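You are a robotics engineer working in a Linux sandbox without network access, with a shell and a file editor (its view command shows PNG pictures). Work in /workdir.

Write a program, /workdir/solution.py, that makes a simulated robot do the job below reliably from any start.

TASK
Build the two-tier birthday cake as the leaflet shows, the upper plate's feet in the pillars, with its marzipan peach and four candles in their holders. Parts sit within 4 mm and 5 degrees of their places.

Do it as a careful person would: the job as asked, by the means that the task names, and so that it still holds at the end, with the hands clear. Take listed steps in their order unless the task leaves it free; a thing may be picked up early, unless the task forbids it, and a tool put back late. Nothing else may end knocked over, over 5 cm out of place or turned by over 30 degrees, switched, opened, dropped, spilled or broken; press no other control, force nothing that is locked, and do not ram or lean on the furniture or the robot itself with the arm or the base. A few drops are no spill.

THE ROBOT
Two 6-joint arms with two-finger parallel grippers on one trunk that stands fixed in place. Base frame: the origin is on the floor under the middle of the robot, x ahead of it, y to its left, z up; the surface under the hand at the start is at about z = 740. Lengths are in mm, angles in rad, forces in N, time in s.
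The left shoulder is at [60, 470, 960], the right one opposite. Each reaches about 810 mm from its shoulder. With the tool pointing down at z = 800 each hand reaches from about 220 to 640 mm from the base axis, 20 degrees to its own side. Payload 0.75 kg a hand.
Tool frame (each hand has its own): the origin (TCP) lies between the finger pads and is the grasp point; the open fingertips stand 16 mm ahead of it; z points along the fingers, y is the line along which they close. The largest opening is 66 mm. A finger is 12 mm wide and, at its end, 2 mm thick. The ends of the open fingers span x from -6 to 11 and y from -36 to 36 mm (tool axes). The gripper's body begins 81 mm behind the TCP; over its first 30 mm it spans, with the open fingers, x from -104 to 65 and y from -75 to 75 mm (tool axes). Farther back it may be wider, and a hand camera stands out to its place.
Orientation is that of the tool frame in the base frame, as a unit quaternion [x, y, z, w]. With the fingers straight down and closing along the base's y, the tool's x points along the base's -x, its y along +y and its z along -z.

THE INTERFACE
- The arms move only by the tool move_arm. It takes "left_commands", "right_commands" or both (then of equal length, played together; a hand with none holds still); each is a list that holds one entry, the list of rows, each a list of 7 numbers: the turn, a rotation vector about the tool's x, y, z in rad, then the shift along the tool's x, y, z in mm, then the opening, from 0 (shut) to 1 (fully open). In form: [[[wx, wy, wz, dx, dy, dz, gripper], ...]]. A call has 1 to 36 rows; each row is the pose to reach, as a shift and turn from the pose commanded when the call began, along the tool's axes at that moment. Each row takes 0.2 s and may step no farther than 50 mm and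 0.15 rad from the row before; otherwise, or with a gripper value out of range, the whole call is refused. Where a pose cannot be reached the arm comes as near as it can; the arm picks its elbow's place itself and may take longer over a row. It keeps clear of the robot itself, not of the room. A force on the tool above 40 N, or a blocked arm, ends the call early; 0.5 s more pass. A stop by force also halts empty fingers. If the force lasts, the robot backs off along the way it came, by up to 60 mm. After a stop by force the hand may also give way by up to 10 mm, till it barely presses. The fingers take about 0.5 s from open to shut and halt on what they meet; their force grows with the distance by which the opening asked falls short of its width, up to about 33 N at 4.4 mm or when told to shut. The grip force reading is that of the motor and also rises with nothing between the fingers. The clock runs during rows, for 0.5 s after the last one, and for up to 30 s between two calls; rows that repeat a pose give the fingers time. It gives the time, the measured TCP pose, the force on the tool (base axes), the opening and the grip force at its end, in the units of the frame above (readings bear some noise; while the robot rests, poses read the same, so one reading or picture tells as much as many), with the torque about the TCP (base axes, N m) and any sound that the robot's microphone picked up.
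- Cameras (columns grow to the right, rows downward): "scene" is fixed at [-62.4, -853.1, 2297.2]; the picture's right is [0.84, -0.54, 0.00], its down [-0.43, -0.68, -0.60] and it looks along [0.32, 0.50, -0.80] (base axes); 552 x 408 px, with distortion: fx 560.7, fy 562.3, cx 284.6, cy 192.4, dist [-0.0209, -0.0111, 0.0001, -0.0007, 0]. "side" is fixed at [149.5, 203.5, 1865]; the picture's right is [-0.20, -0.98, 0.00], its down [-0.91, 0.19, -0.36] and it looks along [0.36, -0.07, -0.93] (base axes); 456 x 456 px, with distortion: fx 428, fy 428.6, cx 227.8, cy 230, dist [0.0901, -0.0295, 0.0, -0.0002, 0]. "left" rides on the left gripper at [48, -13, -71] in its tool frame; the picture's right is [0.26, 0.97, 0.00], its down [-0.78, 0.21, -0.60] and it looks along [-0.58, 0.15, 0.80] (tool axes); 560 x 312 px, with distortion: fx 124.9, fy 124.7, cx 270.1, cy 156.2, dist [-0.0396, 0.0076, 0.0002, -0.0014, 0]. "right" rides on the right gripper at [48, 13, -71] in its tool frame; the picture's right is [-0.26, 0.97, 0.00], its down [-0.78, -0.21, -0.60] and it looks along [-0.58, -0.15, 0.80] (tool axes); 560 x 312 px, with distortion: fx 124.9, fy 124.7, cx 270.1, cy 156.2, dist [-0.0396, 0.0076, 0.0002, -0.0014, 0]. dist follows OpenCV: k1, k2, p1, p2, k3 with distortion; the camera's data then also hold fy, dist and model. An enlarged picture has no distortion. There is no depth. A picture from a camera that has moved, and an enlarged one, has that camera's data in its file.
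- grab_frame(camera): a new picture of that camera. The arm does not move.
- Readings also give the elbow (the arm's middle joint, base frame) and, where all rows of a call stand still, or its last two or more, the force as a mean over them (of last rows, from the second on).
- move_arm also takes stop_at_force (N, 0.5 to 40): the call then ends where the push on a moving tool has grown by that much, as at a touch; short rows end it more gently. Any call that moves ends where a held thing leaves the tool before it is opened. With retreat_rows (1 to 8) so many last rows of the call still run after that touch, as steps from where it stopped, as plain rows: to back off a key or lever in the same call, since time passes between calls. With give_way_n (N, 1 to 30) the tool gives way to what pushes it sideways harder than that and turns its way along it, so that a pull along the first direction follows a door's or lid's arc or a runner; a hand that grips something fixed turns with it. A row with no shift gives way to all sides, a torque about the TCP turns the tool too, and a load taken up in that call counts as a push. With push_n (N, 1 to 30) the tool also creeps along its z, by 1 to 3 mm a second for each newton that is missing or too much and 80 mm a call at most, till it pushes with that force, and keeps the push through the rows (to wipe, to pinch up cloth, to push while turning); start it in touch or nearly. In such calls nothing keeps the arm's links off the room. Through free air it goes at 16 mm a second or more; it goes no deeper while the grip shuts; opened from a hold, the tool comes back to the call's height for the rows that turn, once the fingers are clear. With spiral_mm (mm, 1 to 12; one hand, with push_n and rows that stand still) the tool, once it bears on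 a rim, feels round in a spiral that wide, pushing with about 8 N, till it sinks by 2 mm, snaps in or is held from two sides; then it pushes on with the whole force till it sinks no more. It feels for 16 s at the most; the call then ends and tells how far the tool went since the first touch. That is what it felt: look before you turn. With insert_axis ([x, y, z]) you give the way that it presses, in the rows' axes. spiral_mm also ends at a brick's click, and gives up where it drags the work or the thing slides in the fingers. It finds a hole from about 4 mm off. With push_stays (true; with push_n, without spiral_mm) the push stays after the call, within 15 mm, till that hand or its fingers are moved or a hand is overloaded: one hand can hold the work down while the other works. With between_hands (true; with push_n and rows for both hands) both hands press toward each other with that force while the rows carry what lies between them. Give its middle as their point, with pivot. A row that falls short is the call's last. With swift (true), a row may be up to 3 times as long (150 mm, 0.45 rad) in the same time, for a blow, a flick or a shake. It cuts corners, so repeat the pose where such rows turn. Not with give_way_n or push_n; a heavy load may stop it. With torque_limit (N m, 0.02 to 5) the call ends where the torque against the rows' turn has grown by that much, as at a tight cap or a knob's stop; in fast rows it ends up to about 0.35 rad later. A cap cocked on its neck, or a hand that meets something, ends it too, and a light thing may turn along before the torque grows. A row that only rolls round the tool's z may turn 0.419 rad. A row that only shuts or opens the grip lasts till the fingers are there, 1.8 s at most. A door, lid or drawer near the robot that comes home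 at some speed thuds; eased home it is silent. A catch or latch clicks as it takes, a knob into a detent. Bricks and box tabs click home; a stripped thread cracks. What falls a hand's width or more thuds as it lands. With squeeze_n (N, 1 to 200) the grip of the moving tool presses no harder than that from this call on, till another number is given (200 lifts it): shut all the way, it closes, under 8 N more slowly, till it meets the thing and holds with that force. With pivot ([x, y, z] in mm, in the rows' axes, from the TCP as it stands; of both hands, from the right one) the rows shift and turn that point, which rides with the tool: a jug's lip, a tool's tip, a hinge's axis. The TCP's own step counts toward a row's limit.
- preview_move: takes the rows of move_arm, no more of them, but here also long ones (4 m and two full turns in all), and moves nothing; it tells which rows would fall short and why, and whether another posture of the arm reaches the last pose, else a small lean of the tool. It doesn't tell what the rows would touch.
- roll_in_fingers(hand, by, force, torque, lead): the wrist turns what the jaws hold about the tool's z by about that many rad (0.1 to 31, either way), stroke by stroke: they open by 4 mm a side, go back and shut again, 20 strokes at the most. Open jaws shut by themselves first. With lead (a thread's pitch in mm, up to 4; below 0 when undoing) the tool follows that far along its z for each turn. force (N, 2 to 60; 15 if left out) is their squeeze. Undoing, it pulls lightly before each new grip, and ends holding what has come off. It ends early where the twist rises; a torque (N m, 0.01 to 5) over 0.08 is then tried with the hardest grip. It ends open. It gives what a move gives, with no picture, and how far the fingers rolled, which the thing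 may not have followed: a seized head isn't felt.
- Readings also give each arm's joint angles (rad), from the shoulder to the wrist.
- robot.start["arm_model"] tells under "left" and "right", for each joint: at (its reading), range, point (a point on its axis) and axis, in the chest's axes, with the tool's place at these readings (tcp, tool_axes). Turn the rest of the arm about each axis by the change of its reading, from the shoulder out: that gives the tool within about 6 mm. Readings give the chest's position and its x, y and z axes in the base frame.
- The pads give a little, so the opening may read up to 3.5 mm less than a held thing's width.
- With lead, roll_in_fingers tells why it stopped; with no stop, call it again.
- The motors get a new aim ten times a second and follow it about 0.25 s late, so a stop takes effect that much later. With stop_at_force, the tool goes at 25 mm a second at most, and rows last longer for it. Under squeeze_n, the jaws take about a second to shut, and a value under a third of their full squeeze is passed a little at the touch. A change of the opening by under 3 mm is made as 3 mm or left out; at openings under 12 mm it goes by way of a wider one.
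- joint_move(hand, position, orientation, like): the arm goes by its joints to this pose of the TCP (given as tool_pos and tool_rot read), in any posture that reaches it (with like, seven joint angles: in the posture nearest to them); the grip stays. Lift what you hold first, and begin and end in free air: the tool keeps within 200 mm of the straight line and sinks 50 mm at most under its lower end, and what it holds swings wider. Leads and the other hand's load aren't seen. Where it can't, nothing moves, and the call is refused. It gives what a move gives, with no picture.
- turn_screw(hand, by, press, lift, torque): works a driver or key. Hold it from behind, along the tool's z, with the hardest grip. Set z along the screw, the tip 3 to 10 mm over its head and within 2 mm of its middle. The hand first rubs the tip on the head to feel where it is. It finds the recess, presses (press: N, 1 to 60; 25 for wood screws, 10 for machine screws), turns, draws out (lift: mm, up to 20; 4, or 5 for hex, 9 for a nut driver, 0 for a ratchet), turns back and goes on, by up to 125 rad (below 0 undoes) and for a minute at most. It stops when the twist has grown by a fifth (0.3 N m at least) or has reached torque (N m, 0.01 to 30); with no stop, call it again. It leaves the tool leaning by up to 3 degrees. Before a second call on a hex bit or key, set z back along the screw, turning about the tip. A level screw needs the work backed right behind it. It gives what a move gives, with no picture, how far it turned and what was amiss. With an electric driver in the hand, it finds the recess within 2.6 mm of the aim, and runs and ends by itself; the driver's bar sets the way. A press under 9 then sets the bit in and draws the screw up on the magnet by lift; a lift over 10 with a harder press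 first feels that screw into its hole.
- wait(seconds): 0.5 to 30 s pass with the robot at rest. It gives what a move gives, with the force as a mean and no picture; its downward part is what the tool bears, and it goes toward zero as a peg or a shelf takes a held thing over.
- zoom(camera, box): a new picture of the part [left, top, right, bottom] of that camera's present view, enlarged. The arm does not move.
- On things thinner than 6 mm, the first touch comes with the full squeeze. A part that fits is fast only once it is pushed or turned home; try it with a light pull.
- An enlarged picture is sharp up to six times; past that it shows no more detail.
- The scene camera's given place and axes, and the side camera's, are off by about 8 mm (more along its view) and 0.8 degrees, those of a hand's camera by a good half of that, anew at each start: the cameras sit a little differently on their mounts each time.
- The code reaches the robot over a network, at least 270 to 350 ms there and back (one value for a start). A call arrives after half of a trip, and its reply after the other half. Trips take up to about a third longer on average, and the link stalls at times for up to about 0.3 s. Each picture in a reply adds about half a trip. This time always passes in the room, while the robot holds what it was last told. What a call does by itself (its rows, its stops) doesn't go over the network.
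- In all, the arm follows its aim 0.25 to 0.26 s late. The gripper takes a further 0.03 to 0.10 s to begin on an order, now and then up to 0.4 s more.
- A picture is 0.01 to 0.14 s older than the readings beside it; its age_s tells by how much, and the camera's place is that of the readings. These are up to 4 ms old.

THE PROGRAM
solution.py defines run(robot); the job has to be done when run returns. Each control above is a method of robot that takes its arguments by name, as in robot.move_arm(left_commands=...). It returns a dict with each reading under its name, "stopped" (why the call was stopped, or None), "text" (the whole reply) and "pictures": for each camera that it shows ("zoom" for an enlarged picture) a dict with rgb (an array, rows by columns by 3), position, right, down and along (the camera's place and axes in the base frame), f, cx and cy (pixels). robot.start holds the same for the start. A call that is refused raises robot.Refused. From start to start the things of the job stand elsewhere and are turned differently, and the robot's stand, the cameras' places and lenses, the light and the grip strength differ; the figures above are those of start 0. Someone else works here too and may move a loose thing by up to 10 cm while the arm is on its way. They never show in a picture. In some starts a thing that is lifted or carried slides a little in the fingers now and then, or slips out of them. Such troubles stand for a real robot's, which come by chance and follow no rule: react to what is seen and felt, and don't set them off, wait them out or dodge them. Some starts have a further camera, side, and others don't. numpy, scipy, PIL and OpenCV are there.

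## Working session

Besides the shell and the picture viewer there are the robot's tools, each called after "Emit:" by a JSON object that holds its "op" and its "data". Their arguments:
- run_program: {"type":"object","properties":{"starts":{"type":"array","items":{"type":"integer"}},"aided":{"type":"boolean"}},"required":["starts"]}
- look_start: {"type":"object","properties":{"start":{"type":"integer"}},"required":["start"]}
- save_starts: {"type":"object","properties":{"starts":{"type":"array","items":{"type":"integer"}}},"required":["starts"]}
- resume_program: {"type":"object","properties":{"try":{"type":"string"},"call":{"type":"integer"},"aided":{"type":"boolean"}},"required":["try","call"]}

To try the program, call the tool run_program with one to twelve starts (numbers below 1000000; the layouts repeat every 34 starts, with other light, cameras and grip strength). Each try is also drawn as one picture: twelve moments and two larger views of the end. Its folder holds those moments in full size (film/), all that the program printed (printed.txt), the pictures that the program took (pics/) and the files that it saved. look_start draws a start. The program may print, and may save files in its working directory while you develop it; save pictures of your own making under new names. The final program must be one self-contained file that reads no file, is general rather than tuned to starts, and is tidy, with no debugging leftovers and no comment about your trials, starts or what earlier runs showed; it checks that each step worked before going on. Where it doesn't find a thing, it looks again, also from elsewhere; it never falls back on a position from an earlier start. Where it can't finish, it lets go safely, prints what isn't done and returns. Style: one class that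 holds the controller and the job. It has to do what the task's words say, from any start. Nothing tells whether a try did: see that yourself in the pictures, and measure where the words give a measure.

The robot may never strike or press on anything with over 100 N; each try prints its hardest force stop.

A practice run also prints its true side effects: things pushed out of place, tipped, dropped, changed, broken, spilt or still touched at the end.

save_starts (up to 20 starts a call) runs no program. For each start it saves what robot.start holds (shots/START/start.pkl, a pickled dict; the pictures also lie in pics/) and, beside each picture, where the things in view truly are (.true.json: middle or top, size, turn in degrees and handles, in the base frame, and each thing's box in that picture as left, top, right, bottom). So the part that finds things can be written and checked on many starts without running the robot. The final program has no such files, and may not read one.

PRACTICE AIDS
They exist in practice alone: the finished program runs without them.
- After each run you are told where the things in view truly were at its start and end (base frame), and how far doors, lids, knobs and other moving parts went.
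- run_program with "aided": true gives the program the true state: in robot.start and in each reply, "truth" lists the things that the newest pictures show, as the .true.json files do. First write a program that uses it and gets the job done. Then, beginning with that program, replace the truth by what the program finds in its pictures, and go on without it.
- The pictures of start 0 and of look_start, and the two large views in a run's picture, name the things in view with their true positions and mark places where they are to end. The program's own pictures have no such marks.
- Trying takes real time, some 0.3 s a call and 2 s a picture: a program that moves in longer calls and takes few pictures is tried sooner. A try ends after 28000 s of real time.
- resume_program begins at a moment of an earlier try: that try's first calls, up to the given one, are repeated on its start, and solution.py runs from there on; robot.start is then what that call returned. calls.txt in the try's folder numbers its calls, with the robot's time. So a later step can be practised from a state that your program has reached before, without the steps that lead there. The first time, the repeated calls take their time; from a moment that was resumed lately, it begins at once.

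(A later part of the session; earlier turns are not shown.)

```bash
cd /workdir; ls; wc -l src/*.py; grep -E "DRILL|PLATE" runs/046_*/log.txt | head -50
```

```text
__pycache__
base.py
build.py
cake.py
cal1.py
cal2.pkl
cal2.py
cal3.py
cal4.py
dev.py
e1.py
e2.py
e3.py
e4.py
e5.py
ed.py
fits.py
kin.py
lg.sh
mk.py
mont.py
off.py
p1.txt
p2.txt
pics
plan.py
pv.py
runs
shots
show.py
sim.py
solution.py
src
src_040
src_041
src_043
start0
summ.py
summ.txt
t1.py
t2.py
t3.py
t4.py
t5.py
t6.py
t_plate.py
t_plate2.py
truth.py
v.png
v1.png
  228 src/10_geometry.py
  136 src/20_vision.py
  127 src/25_outline.py
  118 src/30_solids.py
  139 src/35_things.py
  212 src/40_motion.py
  320 src/50_survey.py
  306 src/60_parts.py
  168 src/70_plate.py
   62 src/80_job.py
 1816 total
runs/046_start46/log.txt:DRILL 0
runs/046_start46/log.txt:#499 v97 PLATE 1 head -34->-4 twist 43 worth 3.21 [521.24 528.16 833.17]
runs/046_start46/log.txt:#532 v99 PLATE -1 head -36->11 twist 0 worth 2.21 [515.97 520.65 832.99]
runs/046_start50/log.txt:DRILL 0
runs/046_start50/log.txt:#526 v104 PLATE 1 head -32->-3 twist 27 worth 3.20 [512.21 449.83 833.57]
runs/046_start50/log.txt:#561 v106 PLATE -1 head -28->-75 twist 0 worth 2.14 [508.62 446.29 833.13]
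runs/046_start56/log.txt:DRILL 2
runs/046_start56/log.txt:#622 v119 PLATE 1 head 56->-9 twist 0 worth 2.12 [449.64 452.34 832.53]
runs/046_start60/log.txt:DRILL 2
runs/046_start60/log.txt:#497 v101 PLATE 1 head 0->-6 twist 0 worth 2.26 [555.93 412.75 832.39]
runs/046_start61/log.txt:DRILL 1
runs/046_start61/log.txt:#499 v99 PLATE 1 head -10->-4 twist 0 worth 2.27 [616.26 424.6  832.05]
runs/046_start61/log.txt:#774 v141 PLATE -1 head -40->-79 twist 0 worth 2.17 [645.56 365.22 829.  ]
runs/046_start65/log.txt:DRILL 2
runs/046_start65/log.txt:#512 v97 PLATE -1 head -2->3 twist 0 worth 2.35 [589.78 515.74 833.23]
```

```bash
cd /workdir; cat src/70_plate.py src/80_job.py
```

```text
    # ------------------------------------------------------------ the upper tier

    def on_pillars(self):
        """The pose of the small cake when its feet are in the pillars."""
        tops = [outward(part.pose, PARTS["pillar"].ends[1] * UP) for part in self.of_kind("pillar")]
        return pose(self.places["large cake"][:3, :3], np.mean(tops, axis=0) + (TIER - 1) * UP)

    def stacked(self):
        if self.free_seats("pillar"):
            return False
        miss = difference(self.on_pillars(), self.places["small cake"])
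        return norm(miss[:2]) < 4 and abs(miss[2]) < 2.5 and abs(wrap(miss[5], np.pi / 2)) < 0.07

    def on_riser(self):
        return self.places["small cake"][2, 3] < HOLES["small cake"].top + 20

    def stack(self):
        """Sets the plate on the pillars. Its rim can't be pinched without harm to the cake, so one finger goes under
        it, between two feet, and the other rests lightly on the cake."""
        if self.carrier():
            self.lower_plate(self.carrier())
        elif self.on_riser():
            self.inspect("large cake")
        for _ in range(5):
            self.inspect("small cake")
            if self.stacked() or self.free_seats("pillar"):
                break
            arm = self.nearest_arm(self.places["small cake"][:3, 3])
            way = self.plate_way(arm)
            if way.twist:
                self.turn_plate(arm, way)
            else:
                self.lift_plate(arm, way)
                self.lower_plate(arm)
        if not self.stacked():
            raise RuntimeError("the plate does not rest in the pillars")

    def plate_way(self, arm):
        """The best side from which to take the plate, and the twist that first gets its feet out of the way."""
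        cake, goal = self.places["small cake"], self.on_pillars()
        solids = self.solids("table", "small cake", "riser", *self.of_kind("pillar"))

        def worth(sides, hand, stages):
            q = posture(arm, sides[:, None] @ np.array([under_plate(hand, *stage) for stage in stages]), -1)
            easy = ease(arm, q).min(axis=1)
            room = clearance(arm, np.nan_to_num(q).reshape(-1, 6), hand_beads(WIDEST), solids)
            room = room.reshape(len(q), -1).min(axis=1)
            return np.where((easy > 0) & (room > -6), np.minimum(room / 15, 1) + np.minimum(easy, 0.3), -np.inf)

        sides, ways = pose(turn(2, np.radians(np.arange(-150, 150, 2.0))), cake[:3, 3]), []
        stages = [OVER_RIM, AT_RIM, (54, -7, 8, WIDEST), (31, -7, 8, WIDEST), (31, 160, 0, CLASP)]
        for hand in (1, -1):
            rated = {way: worth(shifted(sides, -26 * way * sides[:, :3, 1]), hand, stages) for way in (-1, 0, 1)}
            for k, side in enumerate(sides):
                askew = wrap(bearing(side[:3, 0]) - bearing(cake[:3, 0]) + 0.05 * hand, np.pi / 2)
                twist = askew if abs(askew) > 0.34 else 0.0
                at_start = min(rated[0][k], rated[np.sign(twist)][k]) - (0.9 if twist else 4 * askew ** 2)
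                if at_start > -np.inf and (self.on_riser() or not twist):
                    ends = goal @ pose(turn(2, askew - twist - 0.05 * hand + np.arange(4) * np.pi / 2), np.zeros(3))
                    at_ends = worth(ends, hand, [(40, 0, 0, CLASP), (90, 0, 0, CLASP), (15, 75, 0, CLASP)])
                    ways += [Record(hand=hand, side=side, twist=twist, end=end, worth=at_start + at_end)
                             for end, at_end in zip(ends, at_ends) if at_end > -np.inf]
        if not ways:
            raise RuntimeError("there is no room to take the plate")
        return max(ways, key=lambda way: way.worth)

    def come_to_plate(self, arm, side, hand):
        self.grip(arm, WIDEST, GENTLE)
        self.travel(arm, posture(arm, side @ under_plate(hand, *OVER_RIM), -1))
        arm.way_out = side @ under_plate(hand, *AT_RIM)
        self.glide(arm, arm.way_out, within=1.2)

    def turn_plate(self, arm, way):
        """Turns the plate on its riser by pushing a foot aside with the lower finger."""
        aside = -np.sign(way.twist) * way.side[:3, 1]
        first, last = (shifted(way.side, aside * by) for by in (60 * np.sin(np.pi / 4 - abs(way.twist)) - 23, 26))
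        self.come_to_plate(arm, first, way.hand)
        for side, reach in ((first, 37), (last, 37), (shifted(last, -10 * aside), 37)):
            self.glide(arm, side @ under_plate(way.hand, reach, -7, 9, WIDEST))
        arm.way_out = side @ under_plate(way.hand, *AT_RIM)
        self.withdraw(arm)

    def clasp_plate(self, arm, side, hand, reach):
        """Slides the lower finger under the plate and shuts the hand till the upper one bears on the cake."""
        self.glide(arm, side @ under_plate(hand, reach + 1, -7, 8, arm.opening), within=1.2)
        for height, opening in ((-5, 56), (-3, 50)):
            self.glide(arm, side @ under_plate(hand, reach, height, 6.5, arm.opening), learn=False)
            self.relax(arm)
            self.grip(arm, opening, GENTLE)
        self.grip(arm, CLASP, GENTLE)

    def sight_plate(self, camera, guess, spread):
        """The pose of the small cake as its plate shows it."""
        view = self.look(camera, outward(guess, -TIER * UP), 85)
        frame, shares = fit_outline(OUTLINES["plate"], [view], guess, spread, -TIER)
        if shares[0] < 0.15:
            raise RuntimeError("the plate is not where it should be")
        return frame

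    def lift_plate(self, arm, way):
        """Lifts the plate higher than the pillars. Where the riser keeps the finger from the plate's middle, the plate
        is first drawn part way off it."""
        cake, side, hand = self.places["small cake"], way.side, way.hand
        self.come_to_plate(arm, side, hand)
        for _ in range(4):
            reach = max(14, 31 - inward(side, self.places["riser"][:3, 3])[0] if self.on_riser() else 0)
            self.clasp_plate(arm, side, hand, reach)
            if reach < 18:
                break
            self.places["small cake"] = shifted(cake, (14 - reach) * side[:3, 0])
            for farther in np.linspace(0, reach - 8, 4)[1:]:
                self.glide(arm, side @ under_plate(hand, reach + farther, 2, 7, CLASP), learn=False)
            self.relax(arm)
            self.grip(arm, 62, GENTLE)
            cake = self.sight_plate(arm.name, self.places["small cake"], [4, 4, 0.2, 0, 0, 0.02])
            self.places["small cake"], side = cake, pose(side[:3, :3], cake[:3, 3])
        else:
            raise RuntimeError("the plate does not follow the fingers")
        held = np.linalg.inv(side @ under_plate(hand, reach + 2, 1.5, 0, CLASP)) @ cake
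        stages = (-2, 5), (8, 3), (12, 1), (20, 0), (way.end[2, 3] + 75 - cake[2, 3], 0)
        trail = [side @ under_plate(hand, reach, height, slope, CLASP) for height, slope in stages]
        arm.load, arm.way_out = Record(kind="small cake", pose=held, width=CLASP, tries=0, trail=trail,
                                       end=way.end @ np.linalg.inv(side) @ cake), None
        for tool in trail[1:]:
            self.glide(arm, tool, stride=50)

    def return_plate(self, arm):
        """Takes the plate back the way it came."""
        self.park(self.other(arm))
        for tool in reversed(arm.load.trail):
            self.glide(arm, tool, stride=50, learn=False)
        self.leave_plate(arm)

    def leave_plate(self, arm):
        arm.load = None
        self.relax(arm)
        self.grip(arm, 62, GENTLE)
        arm.way_out = backed(self.tool(arm), 75)
        self.withdraw(arm)

    def lower_plate(self, arm):
        """Brings the feet down into the pillars, guided by the other hand's camera, and takes the fingers away."""
        load, watcher, top = arm.load, self.other(arm).name, self.places["large cake"][:3, 3]

        def over_pillars(height):
            return shifted(turned_like(self.on_pillars(), load.end, np.pi / 2), height * UP) @ np.linalg.inv(load.pose)

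        load.tries += 1
        tool = self.tool(arm)
        tools = [backed(over_pillars(height), back) for back in (0, 75) for height in (0, 35)]
        tools += [nudged(tool, part * difference(over_pillars(74), tool)) for part in (0.5, 0.75, 1)]
        self.watch(arm, posture(arm, np.array(tools), -1), top + 78 * UP, 75, (0.6, 0.9))
        plate = hulls(Record(kind=load.kind, pose=tool @ load.pose))
        self.track("large cake", [blanked(self.look(watcher, top + 25 * UP, 80), plate)])
        self.glide(arm, over_pillars(74), stride=60)
        arm.way_out = self.tool(arm)
        self.glide(arm, over_pillars(35), stride=25)
        for height, play in ((17, 4.0), (12, 2.0)):
            self.relax(arm)
            tool = self.tool(arm)
            frame = self.sight_plate(watcher, tool @ load.pose, play * np.repeat([1, 0.02], 3))
            load.pose = np.linalg.inv(tool) @ frame
            self.glide(arm, over_pillars(height), within=0.7)
        for height in (7, 3, -1.5):
            self.glide(arm, over_pillars(height), learn=False)
        self.places["small cake"] = over_pillars(0) @ load.pose
        self.leave_plate(arm)

    # ------------------------------------------------------------ the job

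    def back_off(self):
        """Takes both hands out of narrow places, with what they still hold."""
        for arm in self.arms.values():
            self.relax(arm)
            if arm.load and not self.holds(arm):
                arm.load = None
            if not arm.load and arm.opening < WIDEST:
                self.grip(arm, min(self.gap(arm) + SPARE, WIDEST))
            if arm.way_out is not None:
                self.withdraw(arm)

    def let_go(self):
        arm = self.carrier()
        if arm:
            (self.lay_down if arm.load.kind in PARTS else self.return_plate)(arm)

    def undone(self):
        """The things that are not all in place yet, in the leaflet's order."""
        return [kind for kind in STEPS if (self.free_seats(kind) if kind in PARTS else not self.stacked())]

    def work(self):
        """Sees how far the cake has got, does the steps that are left and checks the result."""
        self.back_off()
        if "unknown" in self.places:
            self.survey()
        else:
            self.inspect("large cake" if self.on_riser() else "small cake")
        arm = self.carrier()
        if arm and (arm.load.tries >= TRIES or arm.load.kind != self.undone()[0]):
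            self.let_go()
        for kind in self.undone():
            if kind in PARTS:
                self.fill(kind)
            else:
                self.stack()
        self.inspect("small cake")

    def build(self):
        for _ in range(30):
            if self.attempt(self.work) and not self.undone():
                break
        self.attempt(self.back_off)
        self.attempt(self.let_go)
        for arm in self.arms.values():
            self.attempt(self.park, arm)
        print(f"Not in place: {', '.join(self.undone())}." if self.undone() else "The cake is built.")

    def attempt(self, step, *arguments):
        """Runs a step and tells whether it went through."""
        try:
            step(*arguments)
        except (RuntimeError, ValueError, self.robot.Refused) as setback:
            print(f"Setback: {setback}.")
            return False
        return True


def run(robot):
    CakeBuilder(robot).build()
```

```bash
cd /workdir; cat src/10_geometry.py src/20_vision.py
```

```text
"""Builds the two-tier birthday cake of the leaflet.

Lengths are in mm and angles in rad. Poses are 4 x 4 matrices in the base frame.
"""
import itertools
from types import SimpleNamespace as Record

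import cv2
import numpy as np
from scipy import ndimage
from scipy.optimize import least_squares
from scipy.sparse.csgraph import dijkstra
from scipy.spatial.transform import Rotation

UP = np.array([0.0, 0.0, 1.0])
TABLE = 740.0

# The arms. The third of the seven joint readings is a dummy.
JOINTS = [0, 1, 3, 4, 5, 6]
UPPER_ARM, FOREARM, HAND, ELBOW_BEND = 305.85, 300.0, 199.7, 0.196
FINGERTIP, PAD_MIDDLE, WIDEST = 15.3, 3.3, 66.0
CAMERA = np.array([48.0, 12.7, -71.0])
LEVERS = np.array([600.0, 600.0, 450.0, 200.0, 220.0, 120.0])  # how far a turn of each joint moves the hand
AMPLE = 25.0  # more room than this is not reckoned
SPARE = 9.0  # how much wider than a part the fingers open to take it
STANDOFF, LIFT = 40.0, 48.0  # how far behind and above a grasp the free air begins
THERE, BEHIND, ABOVE = range(3)
TRIES = 3  # after so many tries at its seat a part is laid down and taken anew
TIER = 49.0  # from the plate's underside to the top of the small cake
CLASP, GENTLE = 45.0, 8  # opening and greatest squeeze with which that tier is held
OVER_RIM, AT_RIM = (90, LIFT, 22, WIDEST), (90, -7, 22, WIDEST)  # where the hand comes to the plate; see under_plate
FRICTION = np.array([3.2, 20.0, 7.5, 4.0, 5.0, 4.0]) / 1000
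SCATTER = np.array([0.7, 0.7, 1.2, 2.0, 2.0, 2.5]) / 1000
SOFTNESS = np.array([0.0, 47.5, 19.0, 45.0, 45.0, 0.0]) / 1e6
# Expected size of an arm's errors: joint offsets, sag, shift and tilt of its foot, camera mount.
ARM_SPREAD = np.r_[0.01, 0.01, 0.01, 0.04, 0.05, 0.07, 0.01, 0.01, [8.0] * 3, 0.004, 0.004, [7.0] * 3, [0.007] * 3]


def ring(radius, count, first=0.0, height=0.0):
    """Points spaced evenly on a level circle."""
    angle = first + 2 * np.pi * np.arange(count) / count
    return np.c_[radius * np.cos(angle), radius * np.sin(angle), np.full(count, height)]


# Things that are known by the holes in their top; the origin of each is the middle of that top.
HOLES = {
    "large cake": Record(points=ring(60, 4, np.pi / 4), radius=7.7, top=822.0, size=75),
    "small cake": Record(points=np.vstack([ring(31, 4), np.zeros(3)]), radius=3.9, top=833.0, size=45),
}


# ---------------------------------------------------------------- geometry

def norm(v):
    return np.sqrt(np.einsum("...i,...i", v, v))


def unit(v):
    v = np.asarray(v, float)
    return v / np.maximum(norm(v), 1e-12)[..., None]


def turn(axis, angle):
    """Rotation matrices about the x, y or z axis (0, 1, 2)."""
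    i, j = (axis + 1) % 3, (axis + 2) % 3
    matrix = np.zeros(np.shape(angle) + (3, 3))
    matrix[..., axis, axis] = 1
    matrix[..., i, i] = matrix[..., j, j] = np.cos(angle)
    matrix[..., j, i] = np.sin(angle)
    matrix[..., i, j] = -np.sin(angle)
    return matrix


def spin(vector):
    return cv2.Rodrigues(np.asarray(vector, float))[0]


def spin_of(matrix):
    return Rotation.from_matrix(matrix).as_rotvec()


def swing(a, b):
    """The smallest rotation that takes direction a to direction b."""
    axis = np.cross(a, b)
    return spin(unit(axis if norm(axis) > 1e-9 else across(a)[0]) * angle_between(a, b))


def angle_between(a, b):
    return np.arctan2(norm(np.cross(a, b)), np.sum(np.multiply(a, b), axis=-1))


def across(axis):
    """Two unit vectors that are square to the axis and to each other."""
    first = unit(np.cross(UP if abs(axis[2]) < 0.95 else [0.0, 1.0, 0.0], axis))
    return np.array([first, np.cross(axis, first)])


def pose(rotation, position):
    matrix = np.zeros(np.broadcast_shapes(np.shape(rotation)[:-2], np.shape(position)[:-1]) + (4, 4))
    matrix[..., :3, :3], matrix[..., :3, 3], matrix[..., 3, 3] = rotation, position, 1
    return matrix


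def shifted(frame, shift):
    return pose(frame[..., :3, :3], frame[..., :3, 3] + shift)


def nudged(frame, change):
    """The frame shifted by change[:3] and turned about its origin by change[3:]."""
    return pose(spin(change[3:]) @ frame[:3, :3], frame[:3, 3] + change[:3])


def backed(tool, distance):
    """The tool pose drawn back along the fingers."""
    return shifted(tool, -distance * tool[..., :3, 2])


def outward(frame, points):
    """Points of a frame in the frame around it."""
    points = np.asarray(points, float)
    if points.ndim == 1:
        return frame[..., :3, :3] @ points + frame[..., :3, 3]
    return points @ np.swapaxes(frame[..., :3, :3], -1, -2) + frame[..., None, :3, 3]


def inward(frame, points):
    """Points of the surrounding frame in the given one."""
    return (np.asarray(points, float) - frame[:3, 3]) @ frame[:3, :3]


def difference(goal, frame):
    """Shift and turn that lead from the frame to the goal."""
    return np.r_[goal[:3, 3] - frame[:3, 3], spin_of(goal[:3, :3] @ frame[:3, :3].T)]


def attitude(heading, slope, roll=0.0):
    """Tool axes for fingers that point along the heading and down by the slope."""
    return turn(2, heading) @ turn(1, np.pi / 2 + slope) @ turn(2, roll)


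def upright(direction):
    """Axes whose z has that direction."""
    return turn(2, bearing(direction)) @ turn(1, np.arccos(np.clip(direction[..., 2], -1, 1)))


def wrap(angle, period=2 * np.pi):
    return (angle + period / 2) % period - period / 2


def bearing(vector):
    return np.arctan2(vector[..., 1], vector[..., 0])


def turned_like(frame, other, period):
    """Of the level poses that differ from the frame by whole periods of turn, the one most like the other."""
    askew = bearing(other[:3, 0]) - bearing(frame[:3, 0])
    return frame @ pose(turn(2, askew - wrap(askew, period)), np.zeros(3))


def grid(*values):
    """Every combination of the values, as one flat array for each."""
    return [axis.ravel() for axis in np.meshgrid(*values, indexing="ij")]


# ---------------------------------------------------------------- arm kinematics

def links(arm, q):
    """Elbow, wrist and tool pose of the ideal arm."""
    waist = turn(2, arm.side * q[..., 0])
    elbow = arm.shoulder + UPPER_ARM * (waist @ turn(1, q[..., 1] + ELBOW_BEND))[..., 2]
    forearm = waist @ turn(1, q[..., 1] + q[..., 2])
    wrist = elbow + FOREARM * forearm[..., 2]
    axes = forearm @ turn(2, arm.side * q[..., 3]) @ turn(1, q[..., 4]) @ turn(2, arm.side * q[..., 5])
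    return elbow, wrist, pose(axes, wrist + HAND * axes[..., 2])


def joint_error(arm, q, errors):
    """How far the links stand from their motors: fixed offsets and sag under their own weight."""
    elbow, wrist, tool = links(arm, q)
    near = norm((elbow - arm.shoulder)[..., :2])
    far = norm(((wrist + tool[..., :3, 3]) / 2 - arm.shoulder)[..., :2])
    error = np.zeros_like(q) + errors[:6]
    error[..., 1] += errors[6] * ((far + 0.6 * near) / 600 - 1)
    error[..., 2] += errors[7] * ((far - near) / 350 - 1)
    return error


def droop(arm, q):
    """How far a command has to lie from the motor angles q for the soft joints to carry the arm."""
    _, wrist, tool = links(arm, q + np.vstack([np.zeros(6), 1e-3 * np.eye(6)]))
    height = (wrist[:, 2] + tool[:, 2, 3]) / 2
    return SOFTNESS * (height[1:] - height[0]) / 1e-3


def footing(arm, errors):
    tilt = spin([errors[11], errors[12], 0])
    return pose(tilt, arm.shoulder - tilt @ arm.shoulder + errors[8:11])


def tool_pose(arm, q, errors=None):
    """Where the tool truly is at the motor angles q."""
    errors = arm.errors if errors is None else errors
    return footing(arm, errors) @ links(arm, q + joint_error(arm, q, errors))[2]


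def posture(arm, tool, bend=1):
    """Motor angles for a true pose of the tool, the wrist bent down (1) or up (-1); NaN where out of reach."""
    tool = np.linalg.inv(footing(arm, arm.errors)) @ tool
    wrist = tool[..., :3, 3] - HAND * tool[..., :3, 2] - arm.shoulder
    fold = (norm(wrist) ** 2 - UPPER_ARM ** 2 - FOREARM ** 2) / (2 * UPPER_ARM * FOREARM)
    fold = np.where(np.abs(fold) < 1, np.arccos(np.clip(fold, -1, 1)), np.nan)
    lean = (np.arctan2(norm(wrist[..., :2]), wrist[..., 2])
            - np.arctan2(FOREARM * np.sin(fold), UPPER_ARM + FOREARM * np.cos(fold)))
    rest = np.swapaxes(turn(2, bearing(wrist)) @ turn(1, lean + fold), -1, -2) @ tool[..., :3, :3]
    q = np.stack([arm.side * bearing(wrist), lean - ELBOW_BEND, fold + ELBOW_BEND,
                  arm.side * np.arctan2(bend * rest[..., 1, 2], bend * rest[..., 0, 2]),
                  bend * np.arccos(np.clip(rest[..., 2, 2], -1, 1)),
                  arm.side * np.arctan2(bend * rest[..., 2, 1], -bend * rest[..., 2, 0])], axis=-1)
    return q - joint_error(arm, q, arm.errors)


def ease(arm, q):
    """How far a posture is from the joints' ends, a straight elbow and a straight wrist; below 0 is too near."""
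    room = np.minimum(q - arm.lowest, arm.highest - q).min(axis=-1) - 0.07
    room = np.minimum(room, np.minimum(q[..., 2] - 0.45, np.abs(q[..., 4]) - 0.2))
    return np.nan_to_num(room, nan=-1.0)


# ---------------------------------------------------------------- pictures

def stated_pose(picture):
    axes = np.array([picture["right"], picture["down"], picture["along"]]).T
    return pose(Rotation.from_matrix(axes).as_matrix(), picture["position"])


def as_view(camera, picture, frame):
    rgb = cv2.GaussianBlur(picture["rgb"].astype(np.float32), (0, 0), 0.7)
    return Record(camera=camera, pose=frame, rgb=rgb, logs=np.log(rgb + 12),
                  focal=np.array([picture["f"], picture.get("fy", picture["f"])]),
                  centre=np.array([picture["cx"], picture["cy"]]))


def project(view, points, frame=None):
    """Pixels of points; frame stands in for the view's own pose."""
    local = inward(view.pose if frame is None else frame, points)
    return local[..., :2] / np.maximum(local[..., 2:], 1.0) * view.focal + view.centre


def rays(view, pixels):
    """Directions in which the pixels look."""
    flat = (np.asarray(pixels, float) - view.centre) / view.focal
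    return unit(np.concatenate([flat, np.ones_like(flat[..., :1])], axis=-1)) @ view.pose[:3, :3].T


def on_plane(view, pixels, origin, normal=UP):
    """Where the pixels' rays meet a plane."""
    eye, along = view.pose[:3, 3], rays(view, pixels)
    return eye + along * (np.dot(origin - eye, normal) / (along @ normal))[..., None]


def sight_axes(view, point):
    """The level and the upward direction across the line of sight to a point."""
    return across(unit(point - view.pose[:3, 3]))


def scale_at(view, point):
    """Pixels per mm at a point."""
    return view.focal[0] / max(inward(view.pose, point)[2], 10.0)


def in_picture(view, pixels, margin=0):
    size = np.array(view.rgb.shape[1::-1])
    return np.all((pixels >= margin) & (pixels <= size - 1 - margin), axis=-1)


def sample(image, pixels):
    return ndimage.map_coordinates(image, [pixels[..., 1], pixels[..., 0]], order=1, mode="nearest")


def colours_at(view, points):
    """Logarithmic colours that the view shows at the points; NaN outside of it."""
    pixels = project(view, points).astype(np.float32).reshape(-1, points.shape[-2], 2)
    return cv2.remap(view.logs, pixels, None, cv2.INTER_LINEAR, borderValue=(np.nan,) * 3).reshape(points.shape)


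def blanked(view, clouds):
    """The view without what lies within the bounds of each cloud of points."""
    logs = view.logs.copy()
    for cloud in clouds:
        if inward(view.pose, cloud)[:, 2].min() > 10:
            cv2.fillConvexPoly(logs, cv2.convexHull(project(view, cloud).astype(np.int32)), (np.nan,) * 3)
    return Record(**{**vars(view), "logs": logs})


def fit_circle(points):
    """Centre, radius and misfit of the circle through most of the points."""
    keep = np.ones(len(points), bool)
    for _ in range(3):
        terms = np.linalg.lstsq(np.c_[2 * points[keep], np.ones(keep.sum())],
                                np.sum(points[keep] ** 2, axis=1), rcond=None)[0]
        distance = norm(points - terms[:2])
        miss = np.abs(distance - np.median(distance))
        keep = miss <= 3 * np.median(miss) + 1e-6
    return terms[:2], np.median(distance), np.percentile(miss, 75)


def find_holes(view, plane, radius):
    """Pixels of the middles of dark round holes of that radius in a plane of icing or wood."""
    light = view.rgb.sum(axis=2) + 1
    width = int(np.clip(4 * radius * scale_at(view, plane[:3, 3]), 9, 151)) | 1
    dark = light < 0.6 * cv2.morphologyEx(light, cv2.MORPH_CLOSE, np.ones((width, width), np.uint8))
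    _, _, stats, middles = cv2.connectedComponentsWithStats(dark.astype(np.uint8))
    small = (stats[:, 4] >= 5) & (stats[:, 2:4].max(axis=1) < width)
    spokes, steps = ring(1.0, 36), radius * np.linspace(1.7, 0.3, 57)
    found = []
    for pixel in middles[small]:
        middle = inward(plane, on_plane(view, pixel, plane[:3, 3], plane[:3, 2]))
        around = project(view, outward(plane, middle + 1.55 * radius * spokes))
        if not in_picture(view, around).all():
            continue
        red, green, blue = view.rgb[tuple(np.round(around).astype(int).T[::-1])].T
        if np.mean((red > 0.95 * green) & (red > 1.1 * blue) & (red > 60)) < 0.85:
            continue
        for _ in range(2):
            level = sample(light, project(view, outward(plane, middle + steps[None, :, None] * spokes[:, None])))
            level /= level[:, :10].mean(axis=1, keepdims=True)
            edge = middle + steps[np.argmax(level < 0.86, axis=1), None] * spokes
            middle[:2], size, misfit = fit_circle(edge[:, :2])
        if 0.72 < size / radius < 1.28 and misfit < 0.1 * radius:
            found.append(project(view, outward(plane, middle)))
    return np.reshape(found, (-1, 2))


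def match_pattern(seen, pattern, least, tolerance):
    """Ways to lay a flat pattern on points in a plane: (pose, pattern indices, point indices), the fullest only."""
    matches = []
    for a, b in itertools.combinations(range(len(seen)), 2):
        for i, j in itertools.permutations(range(len(pattern)), 2):
            span, model = seen[b] - seen[a], pattern[j] - pattern[i]
            if abs(norm(span) - norm(model)) > tolerance:
                continue
            axes = turn(2, bearing(span) - bearing(model))
            frame = pose(axes, (seen[a] + seen[b] - axes @ (pattern[i] + pattern[j])) / 2)
            gaps = norm(outward(frame, pattern)[:, None] - seen)
            hit = np.flatnonzero(gaps.min(axis=1) < tolerance)
            if len(hit) >= least:
                matches.append((frame, hit, gaps.argmin(axis=1)[hit]))
    most = max((len(match[1]) for match in matches), default=0)
    return [match for match in matches if len(match[1]) == most]


def sight(view, name, guess, least=4, slack=0.06):
    """The holes of a thing in a view, matched in the way that is nearest to its guessed pose; or None."""
    model = HOLES[name]
    pixels = find_holes(view, guess, model.radius)
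    seen = inward(guess, on_plane(view, pixels, guess[:3, 3], guess[:3, 2]))
    nearest = np.argsort(norm(seen))[:12]
    matches = match_pattern(seen[nearest], model.points, least, slack * model.size)
    if not matches:
        return None
    frame, index, order = min(matches, key=lambda match: norm(outward(match[0], model.points) - model.points).sum())
    return Record(view=view, name=name, index=index, pixels=pixels[nearest][order], pose=guess @ frame)
```

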